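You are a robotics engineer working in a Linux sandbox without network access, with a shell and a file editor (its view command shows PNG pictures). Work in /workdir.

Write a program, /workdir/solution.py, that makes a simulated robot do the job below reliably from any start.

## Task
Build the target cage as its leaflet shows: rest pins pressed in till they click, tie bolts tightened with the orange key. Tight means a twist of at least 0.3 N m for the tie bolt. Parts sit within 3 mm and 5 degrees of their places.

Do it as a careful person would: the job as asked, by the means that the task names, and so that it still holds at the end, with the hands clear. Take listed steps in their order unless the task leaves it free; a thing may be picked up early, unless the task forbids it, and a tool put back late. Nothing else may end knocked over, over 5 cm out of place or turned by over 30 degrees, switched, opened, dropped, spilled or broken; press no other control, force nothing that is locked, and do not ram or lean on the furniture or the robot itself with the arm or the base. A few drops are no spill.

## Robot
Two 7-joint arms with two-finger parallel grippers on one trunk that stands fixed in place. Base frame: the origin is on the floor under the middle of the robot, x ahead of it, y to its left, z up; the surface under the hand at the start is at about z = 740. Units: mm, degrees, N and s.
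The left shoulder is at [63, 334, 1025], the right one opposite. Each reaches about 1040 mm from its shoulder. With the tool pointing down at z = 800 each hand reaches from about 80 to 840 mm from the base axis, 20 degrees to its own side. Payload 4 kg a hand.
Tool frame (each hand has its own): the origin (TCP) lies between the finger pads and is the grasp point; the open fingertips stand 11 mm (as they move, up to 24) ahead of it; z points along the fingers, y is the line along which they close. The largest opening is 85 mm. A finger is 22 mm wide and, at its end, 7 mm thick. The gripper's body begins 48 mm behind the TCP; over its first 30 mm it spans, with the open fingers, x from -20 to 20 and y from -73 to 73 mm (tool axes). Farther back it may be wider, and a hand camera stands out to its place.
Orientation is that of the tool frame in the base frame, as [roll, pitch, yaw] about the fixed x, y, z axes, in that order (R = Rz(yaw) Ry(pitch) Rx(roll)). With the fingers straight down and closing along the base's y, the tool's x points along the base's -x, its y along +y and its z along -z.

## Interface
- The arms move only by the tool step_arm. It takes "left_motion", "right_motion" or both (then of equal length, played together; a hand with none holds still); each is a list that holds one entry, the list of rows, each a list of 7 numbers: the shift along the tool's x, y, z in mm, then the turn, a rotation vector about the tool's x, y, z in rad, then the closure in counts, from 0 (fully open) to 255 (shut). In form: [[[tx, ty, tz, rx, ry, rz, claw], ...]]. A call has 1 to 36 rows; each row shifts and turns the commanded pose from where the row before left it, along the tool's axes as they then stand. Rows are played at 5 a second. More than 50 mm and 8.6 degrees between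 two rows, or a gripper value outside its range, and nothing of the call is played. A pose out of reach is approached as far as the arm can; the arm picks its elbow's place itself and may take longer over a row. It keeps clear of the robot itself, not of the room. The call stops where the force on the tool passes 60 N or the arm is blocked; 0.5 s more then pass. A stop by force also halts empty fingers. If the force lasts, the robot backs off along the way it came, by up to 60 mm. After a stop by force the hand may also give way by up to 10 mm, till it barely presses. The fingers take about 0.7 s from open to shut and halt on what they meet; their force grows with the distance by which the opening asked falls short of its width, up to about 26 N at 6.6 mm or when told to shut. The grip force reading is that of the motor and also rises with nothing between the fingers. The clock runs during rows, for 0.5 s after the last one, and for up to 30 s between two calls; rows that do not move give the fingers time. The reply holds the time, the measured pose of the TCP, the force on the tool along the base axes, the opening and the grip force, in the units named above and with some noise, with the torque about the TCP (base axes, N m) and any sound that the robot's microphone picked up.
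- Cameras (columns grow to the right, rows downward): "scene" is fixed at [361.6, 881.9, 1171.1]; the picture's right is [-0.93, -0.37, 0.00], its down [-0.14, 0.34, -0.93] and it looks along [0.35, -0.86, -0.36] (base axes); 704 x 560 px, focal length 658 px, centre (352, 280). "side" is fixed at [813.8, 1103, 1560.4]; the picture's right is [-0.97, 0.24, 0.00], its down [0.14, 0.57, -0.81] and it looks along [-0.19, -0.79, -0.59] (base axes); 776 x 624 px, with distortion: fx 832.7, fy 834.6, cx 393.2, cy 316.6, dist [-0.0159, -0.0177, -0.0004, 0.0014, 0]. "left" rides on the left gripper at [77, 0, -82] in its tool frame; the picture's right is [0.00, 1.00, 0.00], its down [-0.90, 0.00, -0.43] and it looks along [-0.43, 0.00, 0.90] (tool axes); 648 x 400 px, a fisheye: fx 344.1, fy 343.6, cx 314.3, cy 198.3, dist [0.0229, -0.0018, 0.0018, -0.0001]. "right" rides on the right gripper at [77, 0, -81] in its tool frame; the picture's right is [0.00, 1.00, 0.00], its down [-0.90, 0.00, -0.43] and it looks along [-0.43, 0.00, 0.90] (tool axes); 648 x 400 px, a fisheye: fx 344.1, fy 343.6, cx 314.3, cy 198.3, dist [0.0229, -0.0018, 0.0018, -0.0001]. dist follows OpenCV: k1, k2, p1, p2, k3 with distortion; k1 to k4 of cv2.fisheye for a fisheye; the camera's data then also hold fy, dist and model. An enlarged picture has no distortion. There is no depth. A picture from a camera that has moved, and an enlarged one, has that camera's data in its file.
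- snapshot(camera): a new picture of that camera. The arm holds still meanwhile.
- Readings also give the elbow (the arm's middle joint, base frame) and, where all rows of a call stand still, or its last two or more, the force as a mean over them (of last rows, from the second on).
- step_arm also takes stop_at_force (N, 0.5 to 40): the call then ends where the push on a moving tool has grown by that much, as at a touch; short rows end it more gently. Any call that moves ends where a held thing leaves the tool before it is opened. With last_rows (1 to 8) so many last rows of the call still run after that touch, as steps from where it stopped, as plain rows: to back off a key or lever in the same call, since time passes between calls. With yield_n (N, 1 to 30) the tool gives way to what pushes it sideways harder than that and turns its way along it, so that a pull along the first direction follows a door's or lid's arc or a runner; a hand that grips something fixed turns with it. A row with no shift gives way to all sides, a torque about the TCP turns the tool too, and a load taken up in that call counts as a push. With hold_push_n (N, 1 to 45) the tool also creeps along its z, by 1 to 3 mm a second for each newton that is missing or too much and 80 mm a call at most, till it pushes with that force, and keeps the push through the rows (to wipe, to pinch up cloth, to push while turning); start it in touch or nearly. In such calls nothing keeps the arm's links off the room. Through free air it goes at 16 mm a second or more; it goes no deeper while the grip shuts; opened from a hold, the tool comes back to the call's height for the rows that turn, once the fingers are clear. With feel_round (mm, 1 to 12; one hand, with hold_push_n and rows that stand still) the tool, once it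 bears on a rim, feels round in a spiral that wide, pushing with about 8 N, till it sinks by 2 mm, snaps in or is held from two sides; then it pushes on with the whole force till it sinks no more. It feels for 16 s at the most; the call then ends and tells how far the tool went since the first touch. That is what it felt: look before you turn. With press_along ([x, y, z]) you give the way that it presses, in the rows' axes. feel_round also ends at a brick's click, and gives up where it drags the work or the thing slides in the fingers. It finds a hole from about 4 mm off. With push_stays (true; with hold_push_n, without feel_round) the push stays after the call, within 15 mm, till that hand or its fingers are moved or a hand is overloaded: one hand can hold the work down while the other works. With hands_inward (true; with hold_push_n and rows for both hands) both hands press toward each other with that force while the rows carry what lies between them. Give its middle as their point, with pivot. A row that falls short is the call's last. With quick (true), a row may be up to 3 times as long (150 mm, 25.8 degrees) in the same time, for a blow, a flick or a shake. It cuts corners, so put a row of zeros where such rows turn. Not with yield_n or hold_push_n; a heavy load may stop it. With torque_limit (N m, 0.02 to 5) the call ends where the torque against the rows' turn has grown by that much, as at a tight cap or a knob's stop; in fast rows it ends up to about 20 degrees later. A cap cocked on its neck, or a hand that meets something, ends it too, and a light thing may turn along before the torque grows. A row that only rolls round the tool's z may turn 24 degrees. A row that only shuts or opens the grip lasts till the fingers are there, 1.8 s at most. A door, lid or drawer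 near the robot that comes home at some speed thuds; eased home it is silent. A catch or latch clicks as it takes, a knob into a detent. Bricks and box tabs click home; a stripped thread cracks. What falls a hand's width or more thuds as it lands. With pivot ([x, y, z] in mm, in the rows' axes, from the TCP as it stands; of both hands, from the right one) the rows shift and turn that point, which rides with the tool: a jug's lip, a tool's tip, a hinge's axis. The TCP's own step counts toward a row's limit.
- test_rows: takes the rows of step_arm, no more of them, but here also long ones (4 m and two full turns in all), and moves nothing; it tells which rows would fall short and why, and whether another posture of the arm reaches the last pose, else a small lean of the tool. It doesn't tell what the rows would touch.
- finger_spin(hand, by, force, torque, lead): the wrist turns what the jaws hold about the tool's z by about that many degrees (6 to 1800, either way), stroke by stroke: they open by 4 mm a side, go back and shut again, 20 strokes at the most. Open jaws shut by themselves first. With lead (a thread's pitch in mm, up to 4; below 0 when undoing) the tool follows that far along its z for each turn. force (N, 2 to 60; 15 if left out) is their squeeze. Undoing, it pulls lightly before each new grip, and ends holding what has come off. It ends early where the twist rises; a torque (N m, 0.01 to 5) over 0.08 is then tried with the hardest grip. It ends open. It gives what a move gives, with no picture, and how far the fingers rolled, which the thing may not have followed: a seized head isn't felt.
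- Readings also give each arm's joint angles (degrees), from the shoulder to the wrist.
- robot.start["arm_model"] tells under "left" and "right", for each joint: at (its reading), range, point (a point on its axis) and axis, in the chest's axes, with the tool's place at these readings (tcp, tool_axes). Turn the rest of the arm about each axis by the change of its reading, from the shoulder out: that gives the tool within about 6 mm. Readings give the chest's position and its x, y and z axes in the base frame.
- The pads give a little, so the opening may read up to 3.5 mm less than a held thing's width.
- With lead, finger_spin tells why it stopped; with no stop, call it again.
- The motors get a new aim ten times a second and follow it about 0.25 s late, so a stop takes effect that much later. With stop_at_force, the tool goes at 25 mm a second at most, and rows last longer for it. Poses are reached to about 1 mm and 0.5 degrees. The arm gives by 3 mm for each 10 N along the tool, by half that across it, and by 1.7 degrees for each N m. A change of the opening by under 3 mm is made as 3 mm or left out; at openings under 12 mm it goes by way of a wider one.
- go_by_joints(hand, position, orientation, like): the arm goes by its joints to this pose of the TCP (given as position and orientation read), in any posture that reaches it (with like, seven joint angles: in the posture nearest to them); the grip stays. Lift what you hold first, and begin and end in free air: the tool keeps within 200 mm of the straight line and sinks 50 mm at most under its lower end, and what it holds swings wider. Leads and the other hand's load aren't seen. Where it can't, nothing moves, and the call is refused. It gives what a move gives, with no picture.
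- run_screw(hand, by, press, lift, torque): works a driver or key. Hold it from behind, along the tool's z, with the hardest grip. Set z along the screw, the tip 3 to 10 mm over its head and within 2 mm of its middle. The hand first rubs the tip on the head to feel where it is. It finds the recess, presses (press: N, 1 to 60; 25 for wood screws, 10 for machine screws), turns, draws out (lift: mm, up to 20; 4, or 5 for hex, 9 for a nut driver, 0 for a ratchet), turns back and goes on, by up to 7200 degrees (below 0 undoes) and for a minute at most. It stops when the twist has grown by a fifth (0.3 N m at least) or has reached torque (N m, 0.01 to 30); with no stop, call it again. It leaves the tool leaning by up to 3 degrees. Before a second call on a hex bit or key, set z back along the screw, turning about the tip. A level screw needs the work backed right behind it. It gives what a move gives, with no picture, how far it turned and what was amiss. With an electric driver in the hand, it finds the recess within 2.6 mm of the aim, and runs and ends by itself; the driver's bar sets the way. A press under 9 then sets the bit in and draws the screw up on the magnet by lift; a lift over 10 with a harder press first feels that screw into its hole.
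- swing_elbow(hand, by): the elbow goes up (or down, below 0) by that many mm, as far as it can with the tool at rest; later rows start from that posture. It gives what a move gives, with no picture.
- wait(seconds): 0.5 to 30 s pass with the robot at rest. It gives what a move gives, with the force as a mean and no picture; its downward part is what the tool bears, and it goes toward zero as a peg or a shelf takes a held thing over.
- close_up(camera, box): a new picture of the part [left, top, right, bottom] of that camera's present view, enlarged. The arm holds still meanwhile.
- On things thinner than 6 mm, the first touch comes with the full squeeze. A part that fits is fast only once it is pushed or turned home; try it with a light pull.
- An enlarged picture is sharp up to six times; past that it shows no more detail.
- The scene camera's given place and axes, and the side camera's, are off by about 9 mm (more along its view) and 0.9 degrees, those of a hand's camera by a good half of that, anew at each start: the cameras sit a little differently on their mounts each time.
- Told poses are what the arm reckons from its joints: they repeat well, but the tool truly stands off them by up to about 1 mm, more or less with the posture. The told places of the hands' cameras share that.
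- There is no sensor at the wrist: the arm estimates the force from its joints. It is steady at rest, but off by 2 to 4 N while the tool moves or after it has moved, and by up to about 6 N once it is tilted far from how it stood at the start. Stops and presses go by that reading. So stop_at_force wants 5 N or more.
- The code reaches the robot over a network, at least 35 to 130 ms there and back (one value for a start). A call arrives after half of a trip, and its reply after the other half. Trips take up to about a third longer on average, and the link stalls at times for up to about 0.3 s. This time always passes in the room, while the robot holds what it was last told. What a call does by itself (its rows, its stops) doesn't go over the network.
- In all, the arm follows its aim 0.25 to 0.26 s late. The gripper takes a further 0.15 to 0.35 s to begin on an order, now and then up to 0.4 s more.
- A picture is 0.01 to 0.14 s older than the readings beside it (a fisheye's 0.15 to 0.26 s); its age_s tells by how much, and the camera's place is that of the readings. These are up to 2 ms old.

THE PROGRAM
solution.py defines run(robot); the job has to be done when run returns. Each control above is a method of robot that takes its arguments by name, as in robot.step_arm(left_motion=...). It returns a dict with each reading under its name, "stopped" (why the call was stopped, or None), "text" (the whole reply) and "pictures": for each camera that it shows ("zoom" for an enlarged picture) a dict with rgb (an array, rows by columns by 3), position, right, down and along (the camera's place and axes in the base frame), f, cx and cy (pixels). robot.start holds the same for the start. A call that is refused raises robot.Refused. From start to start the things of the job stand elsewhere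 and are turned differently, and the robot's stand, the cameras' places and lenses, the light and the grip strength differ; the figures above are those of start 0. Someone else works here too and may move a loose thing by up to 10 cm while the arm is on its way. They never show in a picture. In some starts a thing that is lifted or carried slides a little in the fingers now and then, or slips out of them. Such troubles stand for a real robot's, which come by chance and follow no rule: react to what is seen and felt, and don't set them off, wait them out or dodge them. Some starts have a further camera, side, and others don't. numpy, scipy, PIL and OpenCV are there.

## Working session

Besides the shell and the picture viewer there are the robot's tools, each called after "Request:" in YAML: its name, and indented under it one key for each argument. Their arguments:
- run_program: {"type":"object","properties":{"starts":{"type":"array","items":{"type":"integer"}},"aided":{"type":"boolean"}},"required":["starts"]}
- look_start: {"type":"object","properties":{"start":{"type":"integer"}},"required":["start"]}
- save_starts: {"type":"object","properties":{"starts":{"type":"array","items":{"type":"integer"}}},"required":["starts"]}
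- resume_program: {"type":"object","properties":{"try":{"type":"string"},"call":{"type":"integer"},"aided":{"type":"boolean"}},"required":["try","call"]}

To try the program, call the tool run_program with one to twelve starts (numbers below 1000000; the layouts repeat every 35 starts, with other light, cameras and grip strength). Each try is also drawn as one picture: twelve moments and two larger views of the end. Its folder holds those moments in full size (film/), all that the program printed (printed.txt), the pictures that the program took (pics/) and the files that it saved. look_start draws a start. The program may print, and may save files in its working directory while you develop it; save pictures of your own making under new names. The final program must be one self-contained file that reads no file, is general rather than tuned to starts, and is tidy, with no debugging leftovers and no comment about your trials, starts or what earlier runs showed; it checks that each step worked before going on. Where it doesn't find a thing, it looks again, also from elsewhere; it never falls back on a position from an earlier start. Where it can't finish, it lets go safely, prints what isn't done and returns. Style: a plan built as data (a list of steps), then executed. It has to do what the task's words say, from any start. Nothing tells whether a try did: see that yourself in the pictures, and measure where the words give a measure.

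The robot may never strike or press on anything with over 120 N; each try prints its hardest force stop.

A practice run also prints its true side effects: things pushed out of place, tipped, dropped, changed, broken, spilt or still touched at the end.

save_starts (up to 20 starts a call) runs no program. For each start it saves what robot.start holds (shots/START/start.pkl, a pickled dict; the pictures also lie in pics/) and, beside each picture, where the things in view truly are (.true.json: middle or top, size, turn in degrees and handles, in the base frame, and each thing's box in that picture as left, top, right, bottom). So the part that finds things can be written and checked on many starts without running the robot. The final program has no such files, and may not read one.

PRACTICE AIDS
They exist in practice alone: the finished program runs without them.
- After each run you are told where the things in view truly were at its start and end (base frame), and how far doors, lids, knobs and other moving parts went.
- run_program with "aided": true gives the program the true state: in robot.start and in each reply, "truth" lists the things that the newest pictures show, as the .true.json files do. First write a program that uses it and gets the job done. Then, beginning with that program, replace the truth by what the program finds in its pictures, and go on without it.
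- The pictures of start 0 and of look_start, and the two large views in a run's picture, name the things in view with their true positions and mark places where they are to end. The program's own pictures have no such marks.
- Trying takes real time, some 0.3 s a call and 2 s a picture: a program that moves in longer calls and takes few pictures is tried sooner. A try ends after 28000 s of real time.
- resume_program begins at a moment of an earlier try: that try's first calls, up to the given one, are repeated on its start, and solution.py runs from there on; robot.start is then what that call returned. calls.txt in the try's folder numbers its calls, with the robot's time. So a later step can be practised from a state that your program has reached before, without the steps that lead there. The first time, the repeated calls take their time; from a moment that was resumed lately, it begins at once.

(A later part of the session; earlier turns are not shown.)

```bash
cd /workdir; cat src/l_*.py
```

```text
# ---------------------------------------------------------------- tightening

KEY_TIP = np.array([0.0, 0.0, -KEY_LENGTH])
KEY_STRAIN = 0.72       # the most at which an arm can still turn the key plumb
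KEY_TURNS = (0, 30, -45)     # from straight ahead, for one try after another
THREAD_PITCH = 1.25
TIGHT, FIRM = 0.36, 0.5     # N m: the least twist that counts, with a margin for the reading, and the twist aimed at
KEY_STIFFNESS, KEY_PLAY = 0.18, 6.0     # N m a degree; degrees


def key_strains(arm, tops):
    """How hard it is for the arm to hold the key plumb on bolt heads at these points."""
    ahead = level(azimuth(tops - arm.shoulder))
    tools = np.zeros((*tops.shape[:-1], 4, 4))
    tools[..., :3, 0], tools[..., :3, 2], tools[..., :3, 3] = ahead, -UP, tops + UP * (KEY_LENGTH + 14)
    return arm.strain(tools)


def rolled(arm, angle):
    """The arm's aim, turned about the shaft of the key that it holds."""
    tip = pose(carry(arm.held, KEY_TIP))
    return arm.aim @ tip @ turn("z", angle) @ inverse(tip)


def sweep(start, goal):
    """The poses through which the plate slides."""
    twist = twist_between(start, goal)
    count = int(max(distance(start, goal) / 5, np.degrees(abs(twist[5])))) + 2
    return np.array([twisted(start, s * twist) for s in np.linspace(0, 1, count)])


def slides(bench, goals, home):
    """The sweeps to those of the goals that the cage can slide to without meeting anything or leaving the table."""
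    plate = bench.the(PLATE)
    relief, border = bench.relief(bench.family(plate)), ConvexHull(np.vstack(bench.ground)[:, :2]).equations
    for goal in goals:
        if (border[:, :2] @ goal[:2, 3] + border[:, 2]).max() < -30:
            poses = sweep(plate.pose, goal)
            points = place_points(poses, PLATE.shape.skin(9.0))
            snug = np.array([min(distance(T, home), distance(T, plate.pose)) < 40 for T in poses])
            heights = np.where(snug[:, None], relief.height(points, 0), relief.height(points, 2))
            if heights[1:].max() < bench.table + 1:
                yield poses


class Fitter(Builder):
    """Tightens the bolts; for that the cage may have to be slid nearer, and back again."""

    def key_takes(self, arm):
        """Ways for the arm to draw the key from the rack with the fingers plumb."""
        key = self.bench.the(KEY)
        places = [(key.holder, key.local)]
        return list(itertools.islice(moves(self.bench, [(arm, 0.0)], key, places, tilts=[0.0]), 4))

    def key_is_home(self):
        return self.bench.the(KEY).holder is self.bench.the(RACK)

    def stow_key(self):
        key, places = self.bench.the(KEY), free_holes(self.bench, KEY)
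        if self.active.load is key:
            return self.put(self.active, places)
        found = self.move_toward(key, places) or self.clear_round(key.pose[None, :3, 3], [key])
        if found is None:
            raise Trouble("there is no way to bring the key to the rack")
        return self.carry_out(*found)

    def hold_for_slide(self, poses):
        """A move that takes the cage by a bar and follows the plate through these poses; None if there is none."""
        steps, options = poses[np.linspace(0, len(poses) - 1, 9).astype(int)] @ inverse(poses[0]), []
        surroundings = self.relief(self.bench.family(self.bench.the(PLATE)))
        for bar in self.bench.all(LONG_BAR) + self.bench.all(SHORT_BAR):
            relief = self.relief([bar])
            for hold, take, _ in ways_to_take(bar.kind, bar.pose):
                room = room_cost(relief, take, hold.grip.width, TAKE_PLAY) + 3 * hold.grip.cost + 2 * (bar.kind is SHORT_BAR)
                if np.isfinite(room) and surroundings.gap(place_points(steps @ take, hand_points(40)), 1).min() > 0:
                    options += [Move(cost + room + posture_costs(arm, steps @ take, 50).max(), arm, bar, hold, take, None,
                                     steps[-1] @ take, hold.grip.width + TAKE_PLAY) for arm, cost in self.arm_costs()]
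        for move in sorted((move for move in options if np.isfinite(move.cost)), key=lambda move: move.cost)[:12]:
            hover, onward = hover_over(move.thing.kind, move.thing.pose, move.take), [*(steps @ move.take), raised(move.put, 50)]
            if not self.is_bad(move) and self.can_reach(move.arm, hover, move.opening, onward):
                return move
        return None

    def slide_cage(self, goals):
        """Slides the cage over the table to the first of the goals that it can."""
        plate = self.bench.the(PLATE)
        for poses in itertools.islice(slides(self.bench, goals, self.home), 0, 40, 4):
            if move := self.hold_for_slide(poses):
                break
        else:
            raise Trouble("there is no way to slide the cage")
        arm, bar, start = move.arm, move.thing, plate.pose
        if DEBUG: DEBUG("slide", arm.name, bar.kind.name, move.hold.grip.point, move.hold.tilt, move.cost, twist_between(start, poses[-1]) * (1, 1, 1, 57.3, 57.3, 57.3))
        if self.grasp(move):
            before, arm.load = arm.tool, None
            if arm.play(list(poses @ inverse(start) @ arm.aim), stop_at_force=PUSH_LIMIT):
                arm.play([arm.aim] * 2)
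            if DEBUG: DEBUG("slid", arm.force, arm.reading["stopped"], twist_between(arm.aim, arm.tool) * (1, 1, 1, 57.3, 57.3, 57.3))
            moved = arm.tool @ inverse(before) @ start
            plate.pose, arm.load = upright((*moved[:2, 3], start[2, 3]), yaw_of(moved)), bar
            self.focus = plate.pose[:3, 3]
            arm.play([arm.tool])
            self.let_go(arm)
            check_fixture(self.bench, plate, [arm.look()])
            self.study(arm, around(bar.kind, bar.pose), plate, None)

    def bring_near(self, bolt, arms):
        """Slides the cage to where one of the arms reaches this bolt, and as many of the other slack ones as may be."""
        plate = self.bench.the(PLATE)
        ways = list(itertools.product(np.arange(0.0, 360, 8), np.arange(15.0, 300, 15), range(-45, 46, 15)))
        goals = np.array([shifted(plate.pose, level(angle) * length) @ turn("z", spin) for angle, length, spin in ways])
        tops = place_points(goals, np.array([other.local[:3, 3] for other in [bolt, *self.bench.all(BOLT)] if not other.tight]))
        strains = np.array([key_strains(arm, tops) for arm in arms]).reshape(len(arms), *tops.shape[:2])
        costs = np.sum(5 * (strains > KEY_STRAIN - 0.1), 2) + 3 * np.minimum(strains, 1).max(2) ** 2
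        costs = np.where(strains[..., 0] < KEY_STRAIN - 0.06, costs, np.inf).min(0, initial=np.inf)
        costs += [length / 80 + abs(spin) / 30 for _, length, spin in ways]
        self.slide_cage(goals[np.argsort(costs)[:np.isfinite(costs).sum()]])

    def cage_is_home(self):
        return not differ(self.bench.the(PLATE).pose, self.home, 20, 8)

    def slide_cage_home(self):
        plate = self.bench.the(PLATE)
        goals = [shifted(self.home, level(angle) * length) for length in (0, 4, 8, 12) for angle in np.arange(0.0, 360, 45)]
        goals += [shifted(T, level(angle) * length) for T in sweep(self.home, plate.pose)[:-8:4]
                  for length in (0, 15, 30) for angle in np.arange(0.0, 360, 45)]
        self.slide_cage(goals)

    def is_tight(self, seat):
        bolt = self.bench.occupant(self.bench.the(PLATE), seat)
        return bolt is not None and bolt.tight

    def tighten(self, seat):
        """One more move toward having the bolt in this seat tight."""
        bolt, key = self.bench.occupant(self.bench.the(PLATE), seat), self.bench.the(KEY)
        top = bolt.pose[None, :3, 3]
        if self.active.load is key and key_strains(self.active, top)[0] < KEY_STRAIN:
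            return self.turn_key(self.active, bolt)
        if not self.key_is_home():
            return self.stow_key()
        takes = {arm: ways for arm in self.usable if (ways := self.key_takes(arm))}
        slack = np.array([other.pose[:3, 3] for other in self.bench.all(BOLT) if not other.tight])
        for arm in sorted(takes, key=lambda arm: np.minimum(key_strains(arm, slack), 2).sum()):
            if key_strains(arm, top)[0] < KEY_STRAIN - 0.02:
                self.call_on(arm)
                if arm.is_wound:
                    self.unwind(arm)
                if move := next(filter(self.can_do, takes[arm]), None):
                    return self.take(move)
        return self.bring_near(bolt, list(takes))

    def set_key(self, arm, bolt):
        """Brings the key's tip just over the bolt's head. False if the key sits askew in the fingers."""
        def over(top, height):
            tool = tool_pose((0, 0, 0), azimuth(top - arm.shoulder) + KEY_TURNS[bolt.misses % len(KEY_TURNS)])
            return shifted(tool, top + UP * height - carry(tool @ arm.held, KEY_TIP))

        if arm.is_flipped:
            self.unwind(arm)
        self.focus = bolt.pose[:3, 3]
        sight = over(self.focus, 14)
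        if distance(sight, arm.aim) < 25:
            arm.rise(max(0.0, sight[2, 3] - arm.aim[2, 3]))
            arm.glide(between(arm.aim, sight, 45, 8, arm.heading(arm.aim, present=True), arm.heading(sight)))
        else:
            self.go(arm, sight)
        points = np.vstack([around(KEY, arm.tool @ arm.held), self.focus + 20 * level(np.arange(0.0, 360, 45))])
        views, seen = self.study(arm, points, bolt.holder, bolt)
        fit = fit_shape(BOLT.shape, seen @ bolt.local, views[:1], spread(1.5, 0.7, 0.5, 5), 3.0, self.bench.screens([bolt]))
        if DEBUG: DEBUG("bolt", fit.merit, fit.count, fit.pose[:3, 3] - (seen @ bolt.local)[:3, 3], "tip", carry(arm.held, KEY_TIP), off_plumb(arm.held))
        if np.linalg.norm(carry(arm.held, KEY_TIP)[:2]) > 4 or off_plumb(arm.held) > 4:
            return False
        arm.glide(between(arm.aim, over((fit.pose if fit.merit > 0.3 else seen @ bolt.local)[:3, 3], 6)))
        return True

    def try_bolt(self, arm):
        """With the key in the bolt's head: turns on in small steps, as far as the grip allows; gives the twist borne."""
        arm.creep(raised(arm.aim, -10), TOUCH)
        opening, twists = arm.opening, [0.0] * 4
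        for _ in range(25):
            arm.play([rolled(arm, 2.0)])
            twists.append(arm.twist)
            if DEBUG: DEBUG("roll", arm.twist, arm.opening - opening, arm.force, twist_between(arm.aim, arm.tool)[[2, 5]] * (1, 57.3), arm.reading[arm.name + "_joint angles"][6], arm.reading["stopped"] or "", arm.heard)
            if np.mean(twists[-2:]) > FIRM or arm.opening > opening + 1.5 or arm.reading["stopped"]:
                borne = np.mean(twists[-2:])
                break
        else:
            borne = np.mean(twists[-5:])
        wound_up = max(borne, twists[-1], 0) / KEY_STIFFNESS + 2.6 * max(arm.opening - opening - 0.3, 0)
        arm.play([rolled(arm, -share * (wound_up + KEY_PLAY / 2)) for share in (0.5, 1.0)])
        return borne

    def draw_key(self, arm, bolt):
        """Out of the bolt's head, rocking it so that it can't bind; a look then shows whether the cage has stayed down."""
        start = arm.aim
        for middle in (0, -2.5, 2.5):
            arm.glide([raised(rolled(arm, middle + 2 * (-1) ** (k // 2)), 0.5 * k + 0.1 * max(k - 10, 0) ** 2) for k in range(18)])
            with contextlib.suppress(Trouble):
                return self.study(arm, around(KEY, arm.tool @ arm.held), bolt.holder, bolt)
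            arm.creep(start, TOUCH)
        raise Trouble("the key does not come out of the bolt")

    def turn_key(self, arm, bolt):
        if not self.set_key(arm, bolt):
            return self.stow_key()
        reply = arm.take_reading(self.robot.run_screw(hand=arm.name, by=1500, press=10, lift=5, torque=0.45), 1.0)
        if DEBUG: DEBUG("screw", reply["text"].replace("\n", " | "))
        if not arm.holds():
            raise Trouble("the key has left the fingers")
        sunk = reply.get("turned", 0) / 360 * THREAD_PITCH
        bolt.local = raised(bolt.local, -min(sunk, bolt.local[2, 3] - BOLT_SEATS[0][2, 3] + BOLT_TRAVEL))
        if reply["stopped"] and "no recess" not in reply["stopped"]:
            bolt.tight = self.try_bolt(arm) > TIGHT
            return self.draw_key(arm, bolt)
        arm.rise(12, 4)
        bolt.misses += bool(reply["stopped"])
        if reply["stopped"] and bolt.misses % len(KEY_TURNS) == 0:
            raise Trouble("the key does not find the bolt's recess")
```

```bash
cd /workdir; cat src/i_*.py
```

```text
# ---------------------------------------------------------------- moving about and looking

# Spots to look at, from the plate's middle (outward, left), with the hand's turn from outward and its tilt.
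SURVEY = [(-170, -130, 0, 25), (-20, -190, -45, 25), (30, -20, 0, 50), (-20, -20, 70, 45), (-130, 30, 55, 20),
          (-190, 190, 0, 25), (-10, 130, -70, 45), (110, 230, 0, 45), (-10, 260, 45, 25), (-100, 90, -50, 15)]
WIDER_SURVEY = [(160, 300, 25, 55), (-120, 300, -60, 35), (60, 140, 30, 35), (-250, 60, 0, 10), (-200, -220, 50, 35),
                (60, -250, 10, 50), (90, 20, -45, 40), (-60, 420, 0, 35), (170, 420, -20, 50), (-80, -330, -20, 30)]
# Views of the plate by which a camera is seated: the turns and tilts that will do for each.
FAR_SIGHTS = [((-80, -60, -40), (25, 15, 35)), ((-30, -10), (35, 25)), ((0, 15, -15), (55, 48)), ((30, 10, -10), (0, 10, 20)),
              ((80, 60, 40), (25, 15, 35))]
CLOSE_SIGHTS = [((-85, -65, -45, -25), (20, 30, 10)), ((0, 15, -15), (50, 40)), ((85, 65, 45, 25), (20, 30, 10))]
LOWEST_TRAVEL = 68.0


class Lookout:
    """Moves the arms through free air and keeps the bench up to date with what their cameras show."""

    def __init__(self, robot):
        self.robot, self.bench = robot, Bench()
        self.arms = [Arm(robot, "right"), Arm(robot, "left")]
        self.usable, self.active, self.home = self.arms, None, None

    def relief(self, without=()):
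        """With room for the things that are still to be found."""
        return self.bench.relief(without, [Thing(UNSEEN, self.bench_frame())] * bool(self.lacking()))

    def bench_frame(self):
        """On the table where the plate first stood, x pointing away from the robot."""
        return upright((*self.home[:2, 3], self.bench.table), azimuth(self.home[:3, 3]))

    def way_to(self, arm, goal, opening):
        points = hand_points(max(opening, arm.opening), min(opening, arm.opening))
        if arm.load:
            points = np.vstack([points, carry(arm.held, arm.load.kind.shape.skin(7.0))])
        way = route(arm, arm.aim, goal, self.relief([arm.load]), points, self.bench.table + LOWEST_TRAVEL)
        return way and way[1]

    def call_on(self, arm):
        if self.active is not arm:
            self.park(next(other for other in self.arms if other is not arm))
            self.active = arm

    def can_reach(self, arm, goal, opening, onward=()):
        """The way to the goal, if the arm can follow it and then the onward poses; it unwinds the arm if that helps."""
        if not self.way_to(arm, goal, opening):
            return None
        self.call_on(arm)
        for last_try in (not arm.is_wound, True):
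            way = self.way_to(arm, goal, opening)
            if way and arm.can_follow([*way, *onward]):
                return way
            if last_try:
                return None
            self.unwind(arm)

    def travel(self, arm, goal, opening=None):
        """Goes there over all things, with the other arm out of the way; False if the arm can't."""
        way = self.can_reach(arm, goal, arm.opening if opening is None else opening)
        if not way:
            return False
        there = arm.glide(way, opening)
        if not there and not arm.reading["stopped"] and distance(arm.aim, goal) < 25:
            there = arm.glide(between(arm.aim, goal, 10, 3))
        if arm.reading["stopped"]:
            raise Trouble(f"the {arm.name} arm did not get through: {arm.reading['stopped']}")
        return there

    def park(self, arm):
        if not arm.is_resting:
            way = self.way_to(arm, arm.rest, arm.opening)
            if not (way and arm.can_follow(way) and arm.glide(way)):
                self.unwind(arm)
        if not arm.is_resting:
            raise Trouble(f"the {arm.name} arm finds no way back to its resting place")

    def unwind(self, arm):
        """Back to the resting pose and the easy posture by the joints, from high up."""
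        height = self.bench.table + 330 - arm.aim[2, 3]
        if height > 15:
            inward = level(azimuth(arm.shoulder - arm.aim[:3, 3]))
            low = raised(arm.aim, min(height, 100))
            ways = [between(arm.aim, low) + between(low, shifted(arm.aim, UP * height + inward * pull)) for pull in (0, 80, 160)]
            arm.glide(next(filter(arm.can_follow, ways), ways[-1]))
        if DEBUG: DEBUG("unwind", arm.name, arm.reading[arm.name + "_joint angles"], arm.aim[:3, 3])
        for outward in (None, 10, 60):
            if outward is not None:
                arm.swing_to(tool_pose(arm.shoulder + level(arm.side * outward) * 400 + UP * 130, arm.side * outward))
            if arm.swing_to(arm.rest):
                break
            if DEBUG: DEBUG("no swing", outward)

    def watch(self, arms, point, turns, tilts, span, points=None, screens=()):
        """(arm, view) of the point by the first of the arms that gets to see it; None if none does."""
        for arm in arms:
            for goal in itertools.islice(vantages(arm, point, turns, tilts, span, self.relief(), screens), 5):
                if self.travel(arm, goal, WIDE_OPEN):
                    return arm, arm.look(points)
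        return None

    def watch_spots(self, spots):
        """(arm, view) for each spot that can be seen; the arm that is out goes first."""
        points = [carry(self.bench_frame(), (x, y, 20)) for x, y, _, _ in spots]
        orders = [sorted(self.usable, key=lambda arm: np.linalg.norm(point - arm.shoulder) + arm.side * (60 - y))
                  for point, (_, y, _, _) in zip(points, spots)]
        seen = []
        for arms, point, (_, _, by, tilt) in sorted(zip(orders, points, spots), key=lambda job: job[0][0] is not self.active):
            seen.append(self.watch(arms, point, (by, 0.7 * by, 0.4 * by), (tilt, tilt + 10, tilt + 20), 320))
        return [sight for sight in seen if sight]

    def find_plate(self):
        """Roughly, from the pictures at the start, else from where the arms can look."""
        def views():
            pictures = self.robot.start["pictures"]
            yield from (View(pictures[name]) for name in ("right", "left", "side", "scene") if name in pictures)
            for arm, heading in itertools.product(self.arms, (0, -40, 40)):
                arm.glide(between(arm.aim, tool_pose(arm.shoulder + level(heading) * 430 + UP * 90, heading, 20)))
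                yield arm.look()

        for view in views():
            T = find_fixture(self.bench, PLATE, [view], pose((550, -100, 0)), (450, 750), range(0, 360, 5), slack=5)
            if T is not None:
                self.home = self.bench.add(PLATE, T).pose
                self.usable = [arm for arm in self.arms if np.linalg.norm((T[:3, 3] - arm.shoulder)[:2]) < 900]
                return
        raise Trouble("the base plate is not to be seen")

    def sight_plate(self, arm, turns, tilts, span):
        """(view, fit) of the bare plate, or None."""
        plate = self.bench.the(PLATE)
        yaws = yaw_of(plate.pose) + np.arange(-44, 45, 4)
        sight = self.watch([arm], plate.pose[:3, 3], turns, tilts, span, carry(plate.pose, 1.15 * PLATE.shape.hull))
        if sight is None:
            return None
        view, screens = sight[1], self.bench.screens([plate])
        T = find_fixture(self.bench, PLATE, [view], plate.pose, (170, 130), yaws, slack=4)
        if T is not None:
            fit = fit_shape(PLATE.shape, T, [view], spread(6, 10, 1, 3), 6.0, screens)
            fit = fit_shape(PLATE.shape, fit.pose, [view], spread(10, 10, 2, 5), 2.0, screens)
            if DEBUG: DEBUG("sight", fit)
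            if fit.merit > 0.7 and fit.count > 150:
                return view, fit
        T = find_fixture(self.bench, PLATE, [arm.look()], plate.pose, (260, 220), yaws, slack=4)
        plate.pose = plate.pose if T is None else T
        return None

    def seat_camera(self, arm, sights, span):
        """Works out how the arm's camera sits; gives the plate's pose as this arm finds it, or None."""
        sightings = []
        for _ in range(2):
            sightings += filter(None, [self.sight_plate(arm, turns, tilts, span) for turns, tilts in sights])
            while len(sightings) > len(sights) // 2 + 0.5:
                correction, mounting, T, discords = seat_camera(sightings, arm.mounting)
                if DEBUG: DEBUG("seat", arm, correction, T, discords)
                if max(discords) < 8:
                    arm.mount, arm.mounting = arm.mount @ correction, mounting
                    return T
                del sightings[int(np.argmax(discords))]
        return None

    def seat_cameras(self, sights, span):
        """Seats the cameras and makes the arms agree on the plate's place; gives the arms for which that worked."""
        plate, seated = self.bench.the(PLATE), []
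        for arm in sorted(self.usable, key=lambda arm: arm is not self.active):
            T = self.seat_camera(arm, sights, span)
            if T is None:
                continue
            if seated and distance(plate.pose, T) < 6:
                arm.shift_frame(plate.pose[:3, 3] - T[:3, 3])
            else:
                plate.pose, self.bench.table = upright(T[:3, 3], yaw_of(T)), T[2, 3] - PLATE_THICKNESS
            seated.append(arm)
        return seated

    def survey(self):
        """Finds all things, and how the cameras sit on the hands."""
        self.find_plate()
        for arm in self.arms:
            self.unwind(arm)
        self.usable = self.seat_cameras(FAR_SIGHTS, 300)
        if not self.usable:
            raise Trouble("no camera gets a good view of the plate")
        views = [view for _, view in self.watch_spots(SURVEY)]
        self.search(views, WIDER_SURVEY)
        self.seat_cameras(CLOSE_SIGHTS, 185)
        self.home = self.bench.the(PLATE).pose
        self.bench.ground = [carry(thing.pose, thing.kind.shape.hull) for thing in self.bench.things
                             if thing.kind in (PLATE, RACK, STAND, LONG_BAR, SHORT_BAR)]

    def lacking(self):
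        return [kind for kind in (RACK, LEAFLET, *PARTS) if self.bench.missing(kind)]

    def search(self, views, spots, point=None):
        """Goes over the views, and then over more and more of the spots, till nothing is missing.

        The spots near the point come first; without one, those near where the missing thing belongs.
        """
        review(self.bench, views, self.bench_frame(), False)
        if self.lacking():
            review(self.bench, views, self.bench_frame(), True)
        while self.lacking() and spots:
            keepers = [thing for thing in self.bench.all(RACK) + self.bench.all(STAND) if self.lacking()[0] in dict(thing.kind.holes)]
            near = point if point is not None else (keepers[0].pose if keepers else self.home)[:3, 3]
            near = carry(inverse(self.bench_frame()), near)[:2]
            spots = sorted(spots, key=lambda spot: np.linalg.norm(spot[:2] - near))
            views, spots = views + [view for _, view in self.watch_spots(spots[:4])], spots[4:]
            review(self.bench, views, self.bench_frame(), True)
        if self.lacking():
            raise Trouble("not to be found: " + ", ".join(kind.name for kind in self.lacking()))

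    def look_again(self, point):
        """After a surprise: looks round the point, and farther if anything is missing then."""
        arms = sorted(self.usable, key=lambda arm: arm is not self.active)
        x, y, _ = carry(inverse(self.bench_frame()), point)
        point = carry(self.bench_frame(), (min(x, 110), y, 25))
        sights = [self.watch(arms, point, (by, 0.6 * by, 0.3 * by), (tilt, tilt + 12, tilt + 24), 280)
                  for by, tilt in ((-65, 35), (0, 45), (0, 10), (65, 35))]
        self.search([view for _, view in filter(None, sights)], SURVEY + WIDER_SURVEY, point)
```

```bash
cd /workdir; cat src/g_*.py
```

```text
# ---------------------------------------------------------------- finding things in pictures

SURE = 0.66
WORK_AREA = (330, 480)


def middle_of(kind, T):
    return carry(T, kind.shape.hull.mean(0))


def lowest(kind, T):
    return carry(T, kind.shape.hull)[:, 2].min()


def tipped(kind, T, angles):
    """T tipped by the angles, lengthwise and sideways; a post also with each of its turns."""
    frame = upright(carry(T, kind.signs[0][1].hull.mean(0)), azimuth(T[:3, 2 if off_plumb(T) > 30 else 0]))
    return [frame @ tip @ inverse(frame) @ T @ double for axis in "xy" for tip in turns(axis, angles)
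            for double in (kind.doubles if kind is POST and axis == "y" else [np.eye(4)])]


def best_views(views, kind, T, screens):
    """The views that show the thing, the clearest first."""
    points = carry(T, kind.shape.point[::max(1, len(kind.shape.point) // 30)]) + UP
    clearness = []
    for view in views:
        shown = view.inside(view.project(points), 5)
        for body in [*screens, *view.screens] if shown.any() else ():
            shown &= ~hidden(*body, view.eye, points, 0)
        clearness.append((shown.mean() > 0.3) * shown.mean() ** 2 * view.focal[0] / np.linalg.norm(points[0] - view.eye))
    return [views[k] for k in np.argsort(clearness)[::-1] if clearness[k]]


def recognise(kind, guesses, views, screens, prior, reach, shape=None):
    """The best fit from any of the guesses: tried on two views, finished on three."""
    views, shape = best_views(views, kind, guesses[0], screens)[:3], shape or kind.shape
    if not views:
        return Fit(guesses[0])
    fits = [fit_apart(shape, guess, views[:2], prior, reach, screens) for guess in guesses]
    most = max(fit.count for fit in fits) + 1
    best = max(fits, key=lambda fit: fit.merit + 0.4 * fit.count / most)
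    return best if best.merit < 0.5 or len(views) < 2 else fit_apart(shape, best.pose, views, prior, 2.5, screens)


def make_out(bench, kind, guess, views, thorough):
    """The fit of a part that is about a finger's width from the guess, and may be turned or lean."""
    screens = bench.screens()
    clear = best_views(views, kind, guess, screens)[:4]
    sights = np.array([view.eye - guess[:3, 3] for view in clear])
    if not clear or angle_between(sights, sights[0]).max() < 12:
        return Fit(guess)

    def refined(T):
        return recognise(kind, [T @ double for double in kind.doubles], clear, screens, spread(3, 3, 5, 10), 3.0)

    rough = fit_shape(kind.shape, guess, clear, spread(8, 5, 10, 20), 10.0, screens, rough=True)
    fit = refined(rough.pose) if rough.support > 0.5 else Fit(guess)
    if thorough and fit.merit < SURE:
        starts = [shifted(guess, 10 * level(angle)) for angle in np.arange(0.0, 360, 60)]
        starts += tipped(kind, guess, (-22, 22))
        near = max((fit_shape(kind.shape, T, clear[:2], spread(8, 4, 12, 15), 8.0, screens) for T in starts), key=Fit.weight)
        fit = refined(near.pose) if near.support > 0.4 else fit
    if (0.42 if thorough else SURE) < fit.merit < 0.8:
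        starts = tipped(kind, fit.pose, (-24, -12, 0, 12, 24))
        starts += [raised(T, bench.table - lowest(kind, T)) for T in starts]
        near = max((fit_shape(kind.shape, T, clear[:2], spread(5, 4, 8, 10), 4.0, screens) for T in starts), key=Fit.weight)
        fit = max(fit, refined(near.pose), key=lambda fit: fit.merit)
    return fit


def assembly(kind, contents):
    """One shape for a thing and the (kind, pose) pairs that sit in it."""
    shape = Shape(play=0.9).add(kind.shape, np.eye(4))
    for other, local in contents:
        shape.add(other.shape, local)
    return shape.done()


def find_fixture(bench, kind, views, frame, halves, yaws, contents=(), slack=1.0):
    """Where a thing that lies flat on the table is; None if the views don't show it. slack widens all doubts."""
    base = pose((0, 0, bench.table - kind.shape.hull[:, 2].min()))
    signs = [(channel, sign, base @ local) for k, local in [(kind, np.eye(4)), *contents] for channel, sign in k.signs]
    screens = bench.screens(without=bench.family(bench.the(kind)))
    chart = Chart(views, frame, halves, [body for body in screens if body[0] is not LEAFLET.shape], 3.0)
    prior = spread(8, 2 * slack, 0.3 * slack, 5)
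    for _, T in chart.peaks(signs, yaws, 3):
        guesses = [T @ base @ turn("z", angle) for angle in (0, -3, 3)]
        guesses += [shifted(T @ base, unit((T @ base)[:3, 3] - views[0].eye) * far * slack)
                    for far in (-4, -2, 2, 4) if slack > 1]
        fit = recognise(kind, guesses, views, screens, prior, 6.0, assembly(kind, contents))
        if fit.merit > 0.6:
            return upright((*fit.pose[:2, 3], (fit.pose if slack > 1 else base)[2, 3]), yaw_of(fit.pose))
    return None


def find_tray(bench, views):
    """Adds the tray, if the views show it beside the stand."""
    guesses = [bench.the(STAND).pose @ half @ TRAY_BESIDE_STAND for half in turns("z", (0, 180))]
    fits = [recognise(TRAY, [guess], views, bench.screens(), spread(8, 0.3, 0.1, 3), 8.0) for guess in guesses]
    fit = max(fits, key=Fit.weight)
    if DEBUG: DEBUG("tray", fit.merit, fit.count, fit.pose[:3, 3])
    if fit.merit > 0.5:
        bench.add(TRAY, upright((*fit.pose[:2, 3], bench.table), yaw_of(fit.pose)))


def overlaps(kind, T, things):
    """Whether the core of a part at T lies inside one of the things."""
    core = carry(T, 0.6 * kind.shape.corners[0] + 0.4 * kind.shape.middles[0])
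    core = np.vstack([core, core.mean(0)])
    return any(np.mean((carry(inverse(thing.pose), core) @ planes[:, :3].T + planes[:, 3]).max(1) < 0) > 0.2
               for thing in things for planes in thing.kind.shape.solids)


def find_parts(bench, kind, views, frame, halves, thorough, shunned):
    """Adds parts of this kind that the views show and the bench lacks; thorough also tries odd places and attitudes."""
    chart = Chart(views, frame, halves, [thing.body for thing in bench.parts() + list(shunned)])
    bars = {round(thing.pose[2, 3] + BAR_HEIGHT / 2 - bench.table) for thing in bench.cage() if thing.kind is LONG_BAR}
    levels = (0, PLATE_THICKNESS, RACK_THICKNESS, *bars) if thorough else (0,)
    trials = [(attitude, z) for attitude in kind.attitudes for z in levels]
    trials += [(attitude, 0) for attitude in kind.odd_attitudes if thorough]
    candidates = []
    for attitude, z in trials:
        rest = kind.resting(attitude, bench.table + z)
        radius = max(np.linalg.norm(carry(rest, sign.hull)[:, :2], axis=1).max() for _, sign in kind.signs)
        yaws = np.arange(0, 360 if lean(attitude) % 90 else 180, 400 / radius)
        signs = [(channel, sign, rest) for channel, sign in kind.signs]
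        candidates += [(score, T @ rest) for score, T in chart.peaks(signs, yaws, 10 + 2 * bench.missing(kind))]
    failures = 0
    for score, T in sorted(candidates, key=lambda candidate: -candidate[0]):
        if not bench.missing(kind) or score < 0.15 or failures > 40:
            break
        if overlaps(kind, T, bench.parts() + bench.all(LEAFLET)):
            continue
        fit = make_out(bench, kind, T, views, thorough)
        if DEBUG: DEBUG(kind, score, T, fit)
        sunk = bench.table - lowest(kind, fit.pose)
        if fit.merit > SURE and sunk < 4 and not overlaps(kind, fit.pose, bench.things):
            bench.add(kind, raised(standing(fit.pose), sunk * (sunk > -3)))
        else:
            failures += 1


def find_in_holes(bench, holder, views):
    """Adds the missing parts that sit in the holder."""
    for kind, local in holder.kind.holes:
        T = holder.pose @ local
        if bench.missing(kind) and not overlaps(kind, T, bench.parts()):
            guesses = [T @ turn("z", angle) for angle in (range(0, 180, 30) if kind in (POST, KEY) else [0])]
            fit = recognise(kind, guesses, views, bench.screens(), spread(2, 1.5, 2, 15), 3.0)
            if DEBUG: DEBUG(kind, 0, T, fit)
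            if fit.merit > SURE - (0.05 if holder.kind is PLATE else 0.15) and distance(fit.pose, T) < 8 and abs(fit.pose[2, 3] - T[2, 3]) < 4.5:
                found = raised(fit.pose, (T - fit.pose)[2, 3] * (holder.kind is not PLATE))
                bench.add(kind, local if kind is PIN else inverse(holder.pose) @ found, holder)


def standing(T):
    """T made plumb, if it nearly is."""
    return aligned(T, UP * np.sign(T[2, 2])) if off_plumb(T) < 5 else T


def settled(bench, kind, T):
    """T as the part would rest on the table or on a fixture's top; None if it is far from that."""
    up = min((rest[2, :3] for rest in kind.rests), key=lambda up: angle_between(up, T[2, :3]))
    middle = pose(carry(T, kind.signs[0][1].hull.mean(0)))
    flat = middle @ inverse(aligned(np.eye(4), T[:3, :3] @ up)) @ inverse(middle) @ T
    sunk = min((bench.table + z - lowest(kind, flat) for z in (0, PLATE_THICKNESS, RACK_THICKNESS)), key=abs)
    return raised(flat, sunk) if angle_between(up, T[2, :3]) < 12 and abs(sunk) < 5 else None


def rests_on(upper, lower):
    """Whether one part of the cage is stacked over the other."""
    low, high = (carry(thing.local, thing.kind.shape.hull) for thing in (lower, upper))
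    return high[:, 2].max() > low[:, 2].max() + 5 and np.all(low.min(0)[:2] < high.max(0)[:2]) and \
        np.all(high.min(0)[:2] < low.max(0)[:2])


def check_fixture(bench, thing, views):
    """Follows a fixture that was moved; False if the views should show it and don't."""
    kind, contents = thing.kind, bench.contents(thing)
    screens = bench.screens(without=bench.family(thing))
    if len(best_views(views, kind, thing.pose, screens)) < min(2, len(views)):
        return True
    fit = recognise(kind, [thing.pose], views, screens, spread(3, 1, 0.2, 2), 4.0, assembly(kind, contents))
    found = upright((*fit.pose[:2, 3], thing.pose[2, 3]), yaw_of(fit.pose))
    if fit.merit < 0.6:
        found = find_fixture(bench, kind, views, thing.pose, (280, 280), yaw_of(thing.pose) + np.arange(-45, 46, 3), contents)
    if found is not None:
        thing.pose = found
    return found is not None


def review(bench, views, frame, thorough):
    """Brings the bench up to date with the views: follows what was moved, forgets what is gone, adds what is missing."""
    for kind, heading in ((PLATE, 0), (RACK, 0), (LEAFLET, -90), (STAND, 0)):
        if bench.the(kind):
            check_fixture(bench, bench.the(kind), views)
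            continue
        yaws = yaw_of(frame) + heading + (np.arange(-180, 180, 3) if thorough else np.arange(-42, 43, 3))
        T = find_fixture(bench, kind, views, frame, WORK_AREA, yaws, kind.holes if kind is RACK else ())
        if T is not None:
            bench.add(kind, T)
    if bench.the(STAND) and not bench.the(TRAY):
        find_tray(bench, views)
    confirmed = []
    for thing in sorted(bench.parts(), key=lambda thing: -thing.pose[2, 3]):
        screens = bench.screens([thing])
        covered = thing.seated and (thing.kind is PIN or any(rests_on(other, thing) for other in confirmed))
        if not covered and len(best_views(views, thing.kind, thing.pose, screens)) > 1:
            fit = recognise(thing.kind, [thing.pose], views, screens, spread(2, 1.5, 2, 8), 3.0)
            if DEBUG: DEBUG("check", thing.kind.name, thing.pose[:3, 3], fit.merit, distance(fit.pose, thing.pose))
            if fit.merit < SURE - 0.12 or distance(fit.pose, thing.pose) > 5:
                bench.things.remove(thing)
                continue
        confirmed += [thing] * thing.seated
    for holder in bench.all(RACK) + bench.all(STAND) + bench.all(PLATE):
        find_in_holes(bench, holder, views)
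    dark = bench.all(RACK) + bench.all(TRAY)
    for kind, (care, shunned) in itertools.product(PARTS, [(False, dark), (True, dark), (True, [])][:3 if thorough else 1]):
        if bench.missing(kind):
            find_parts(bench, kind, views, frame, WORK_AREA, care, shunned)
```

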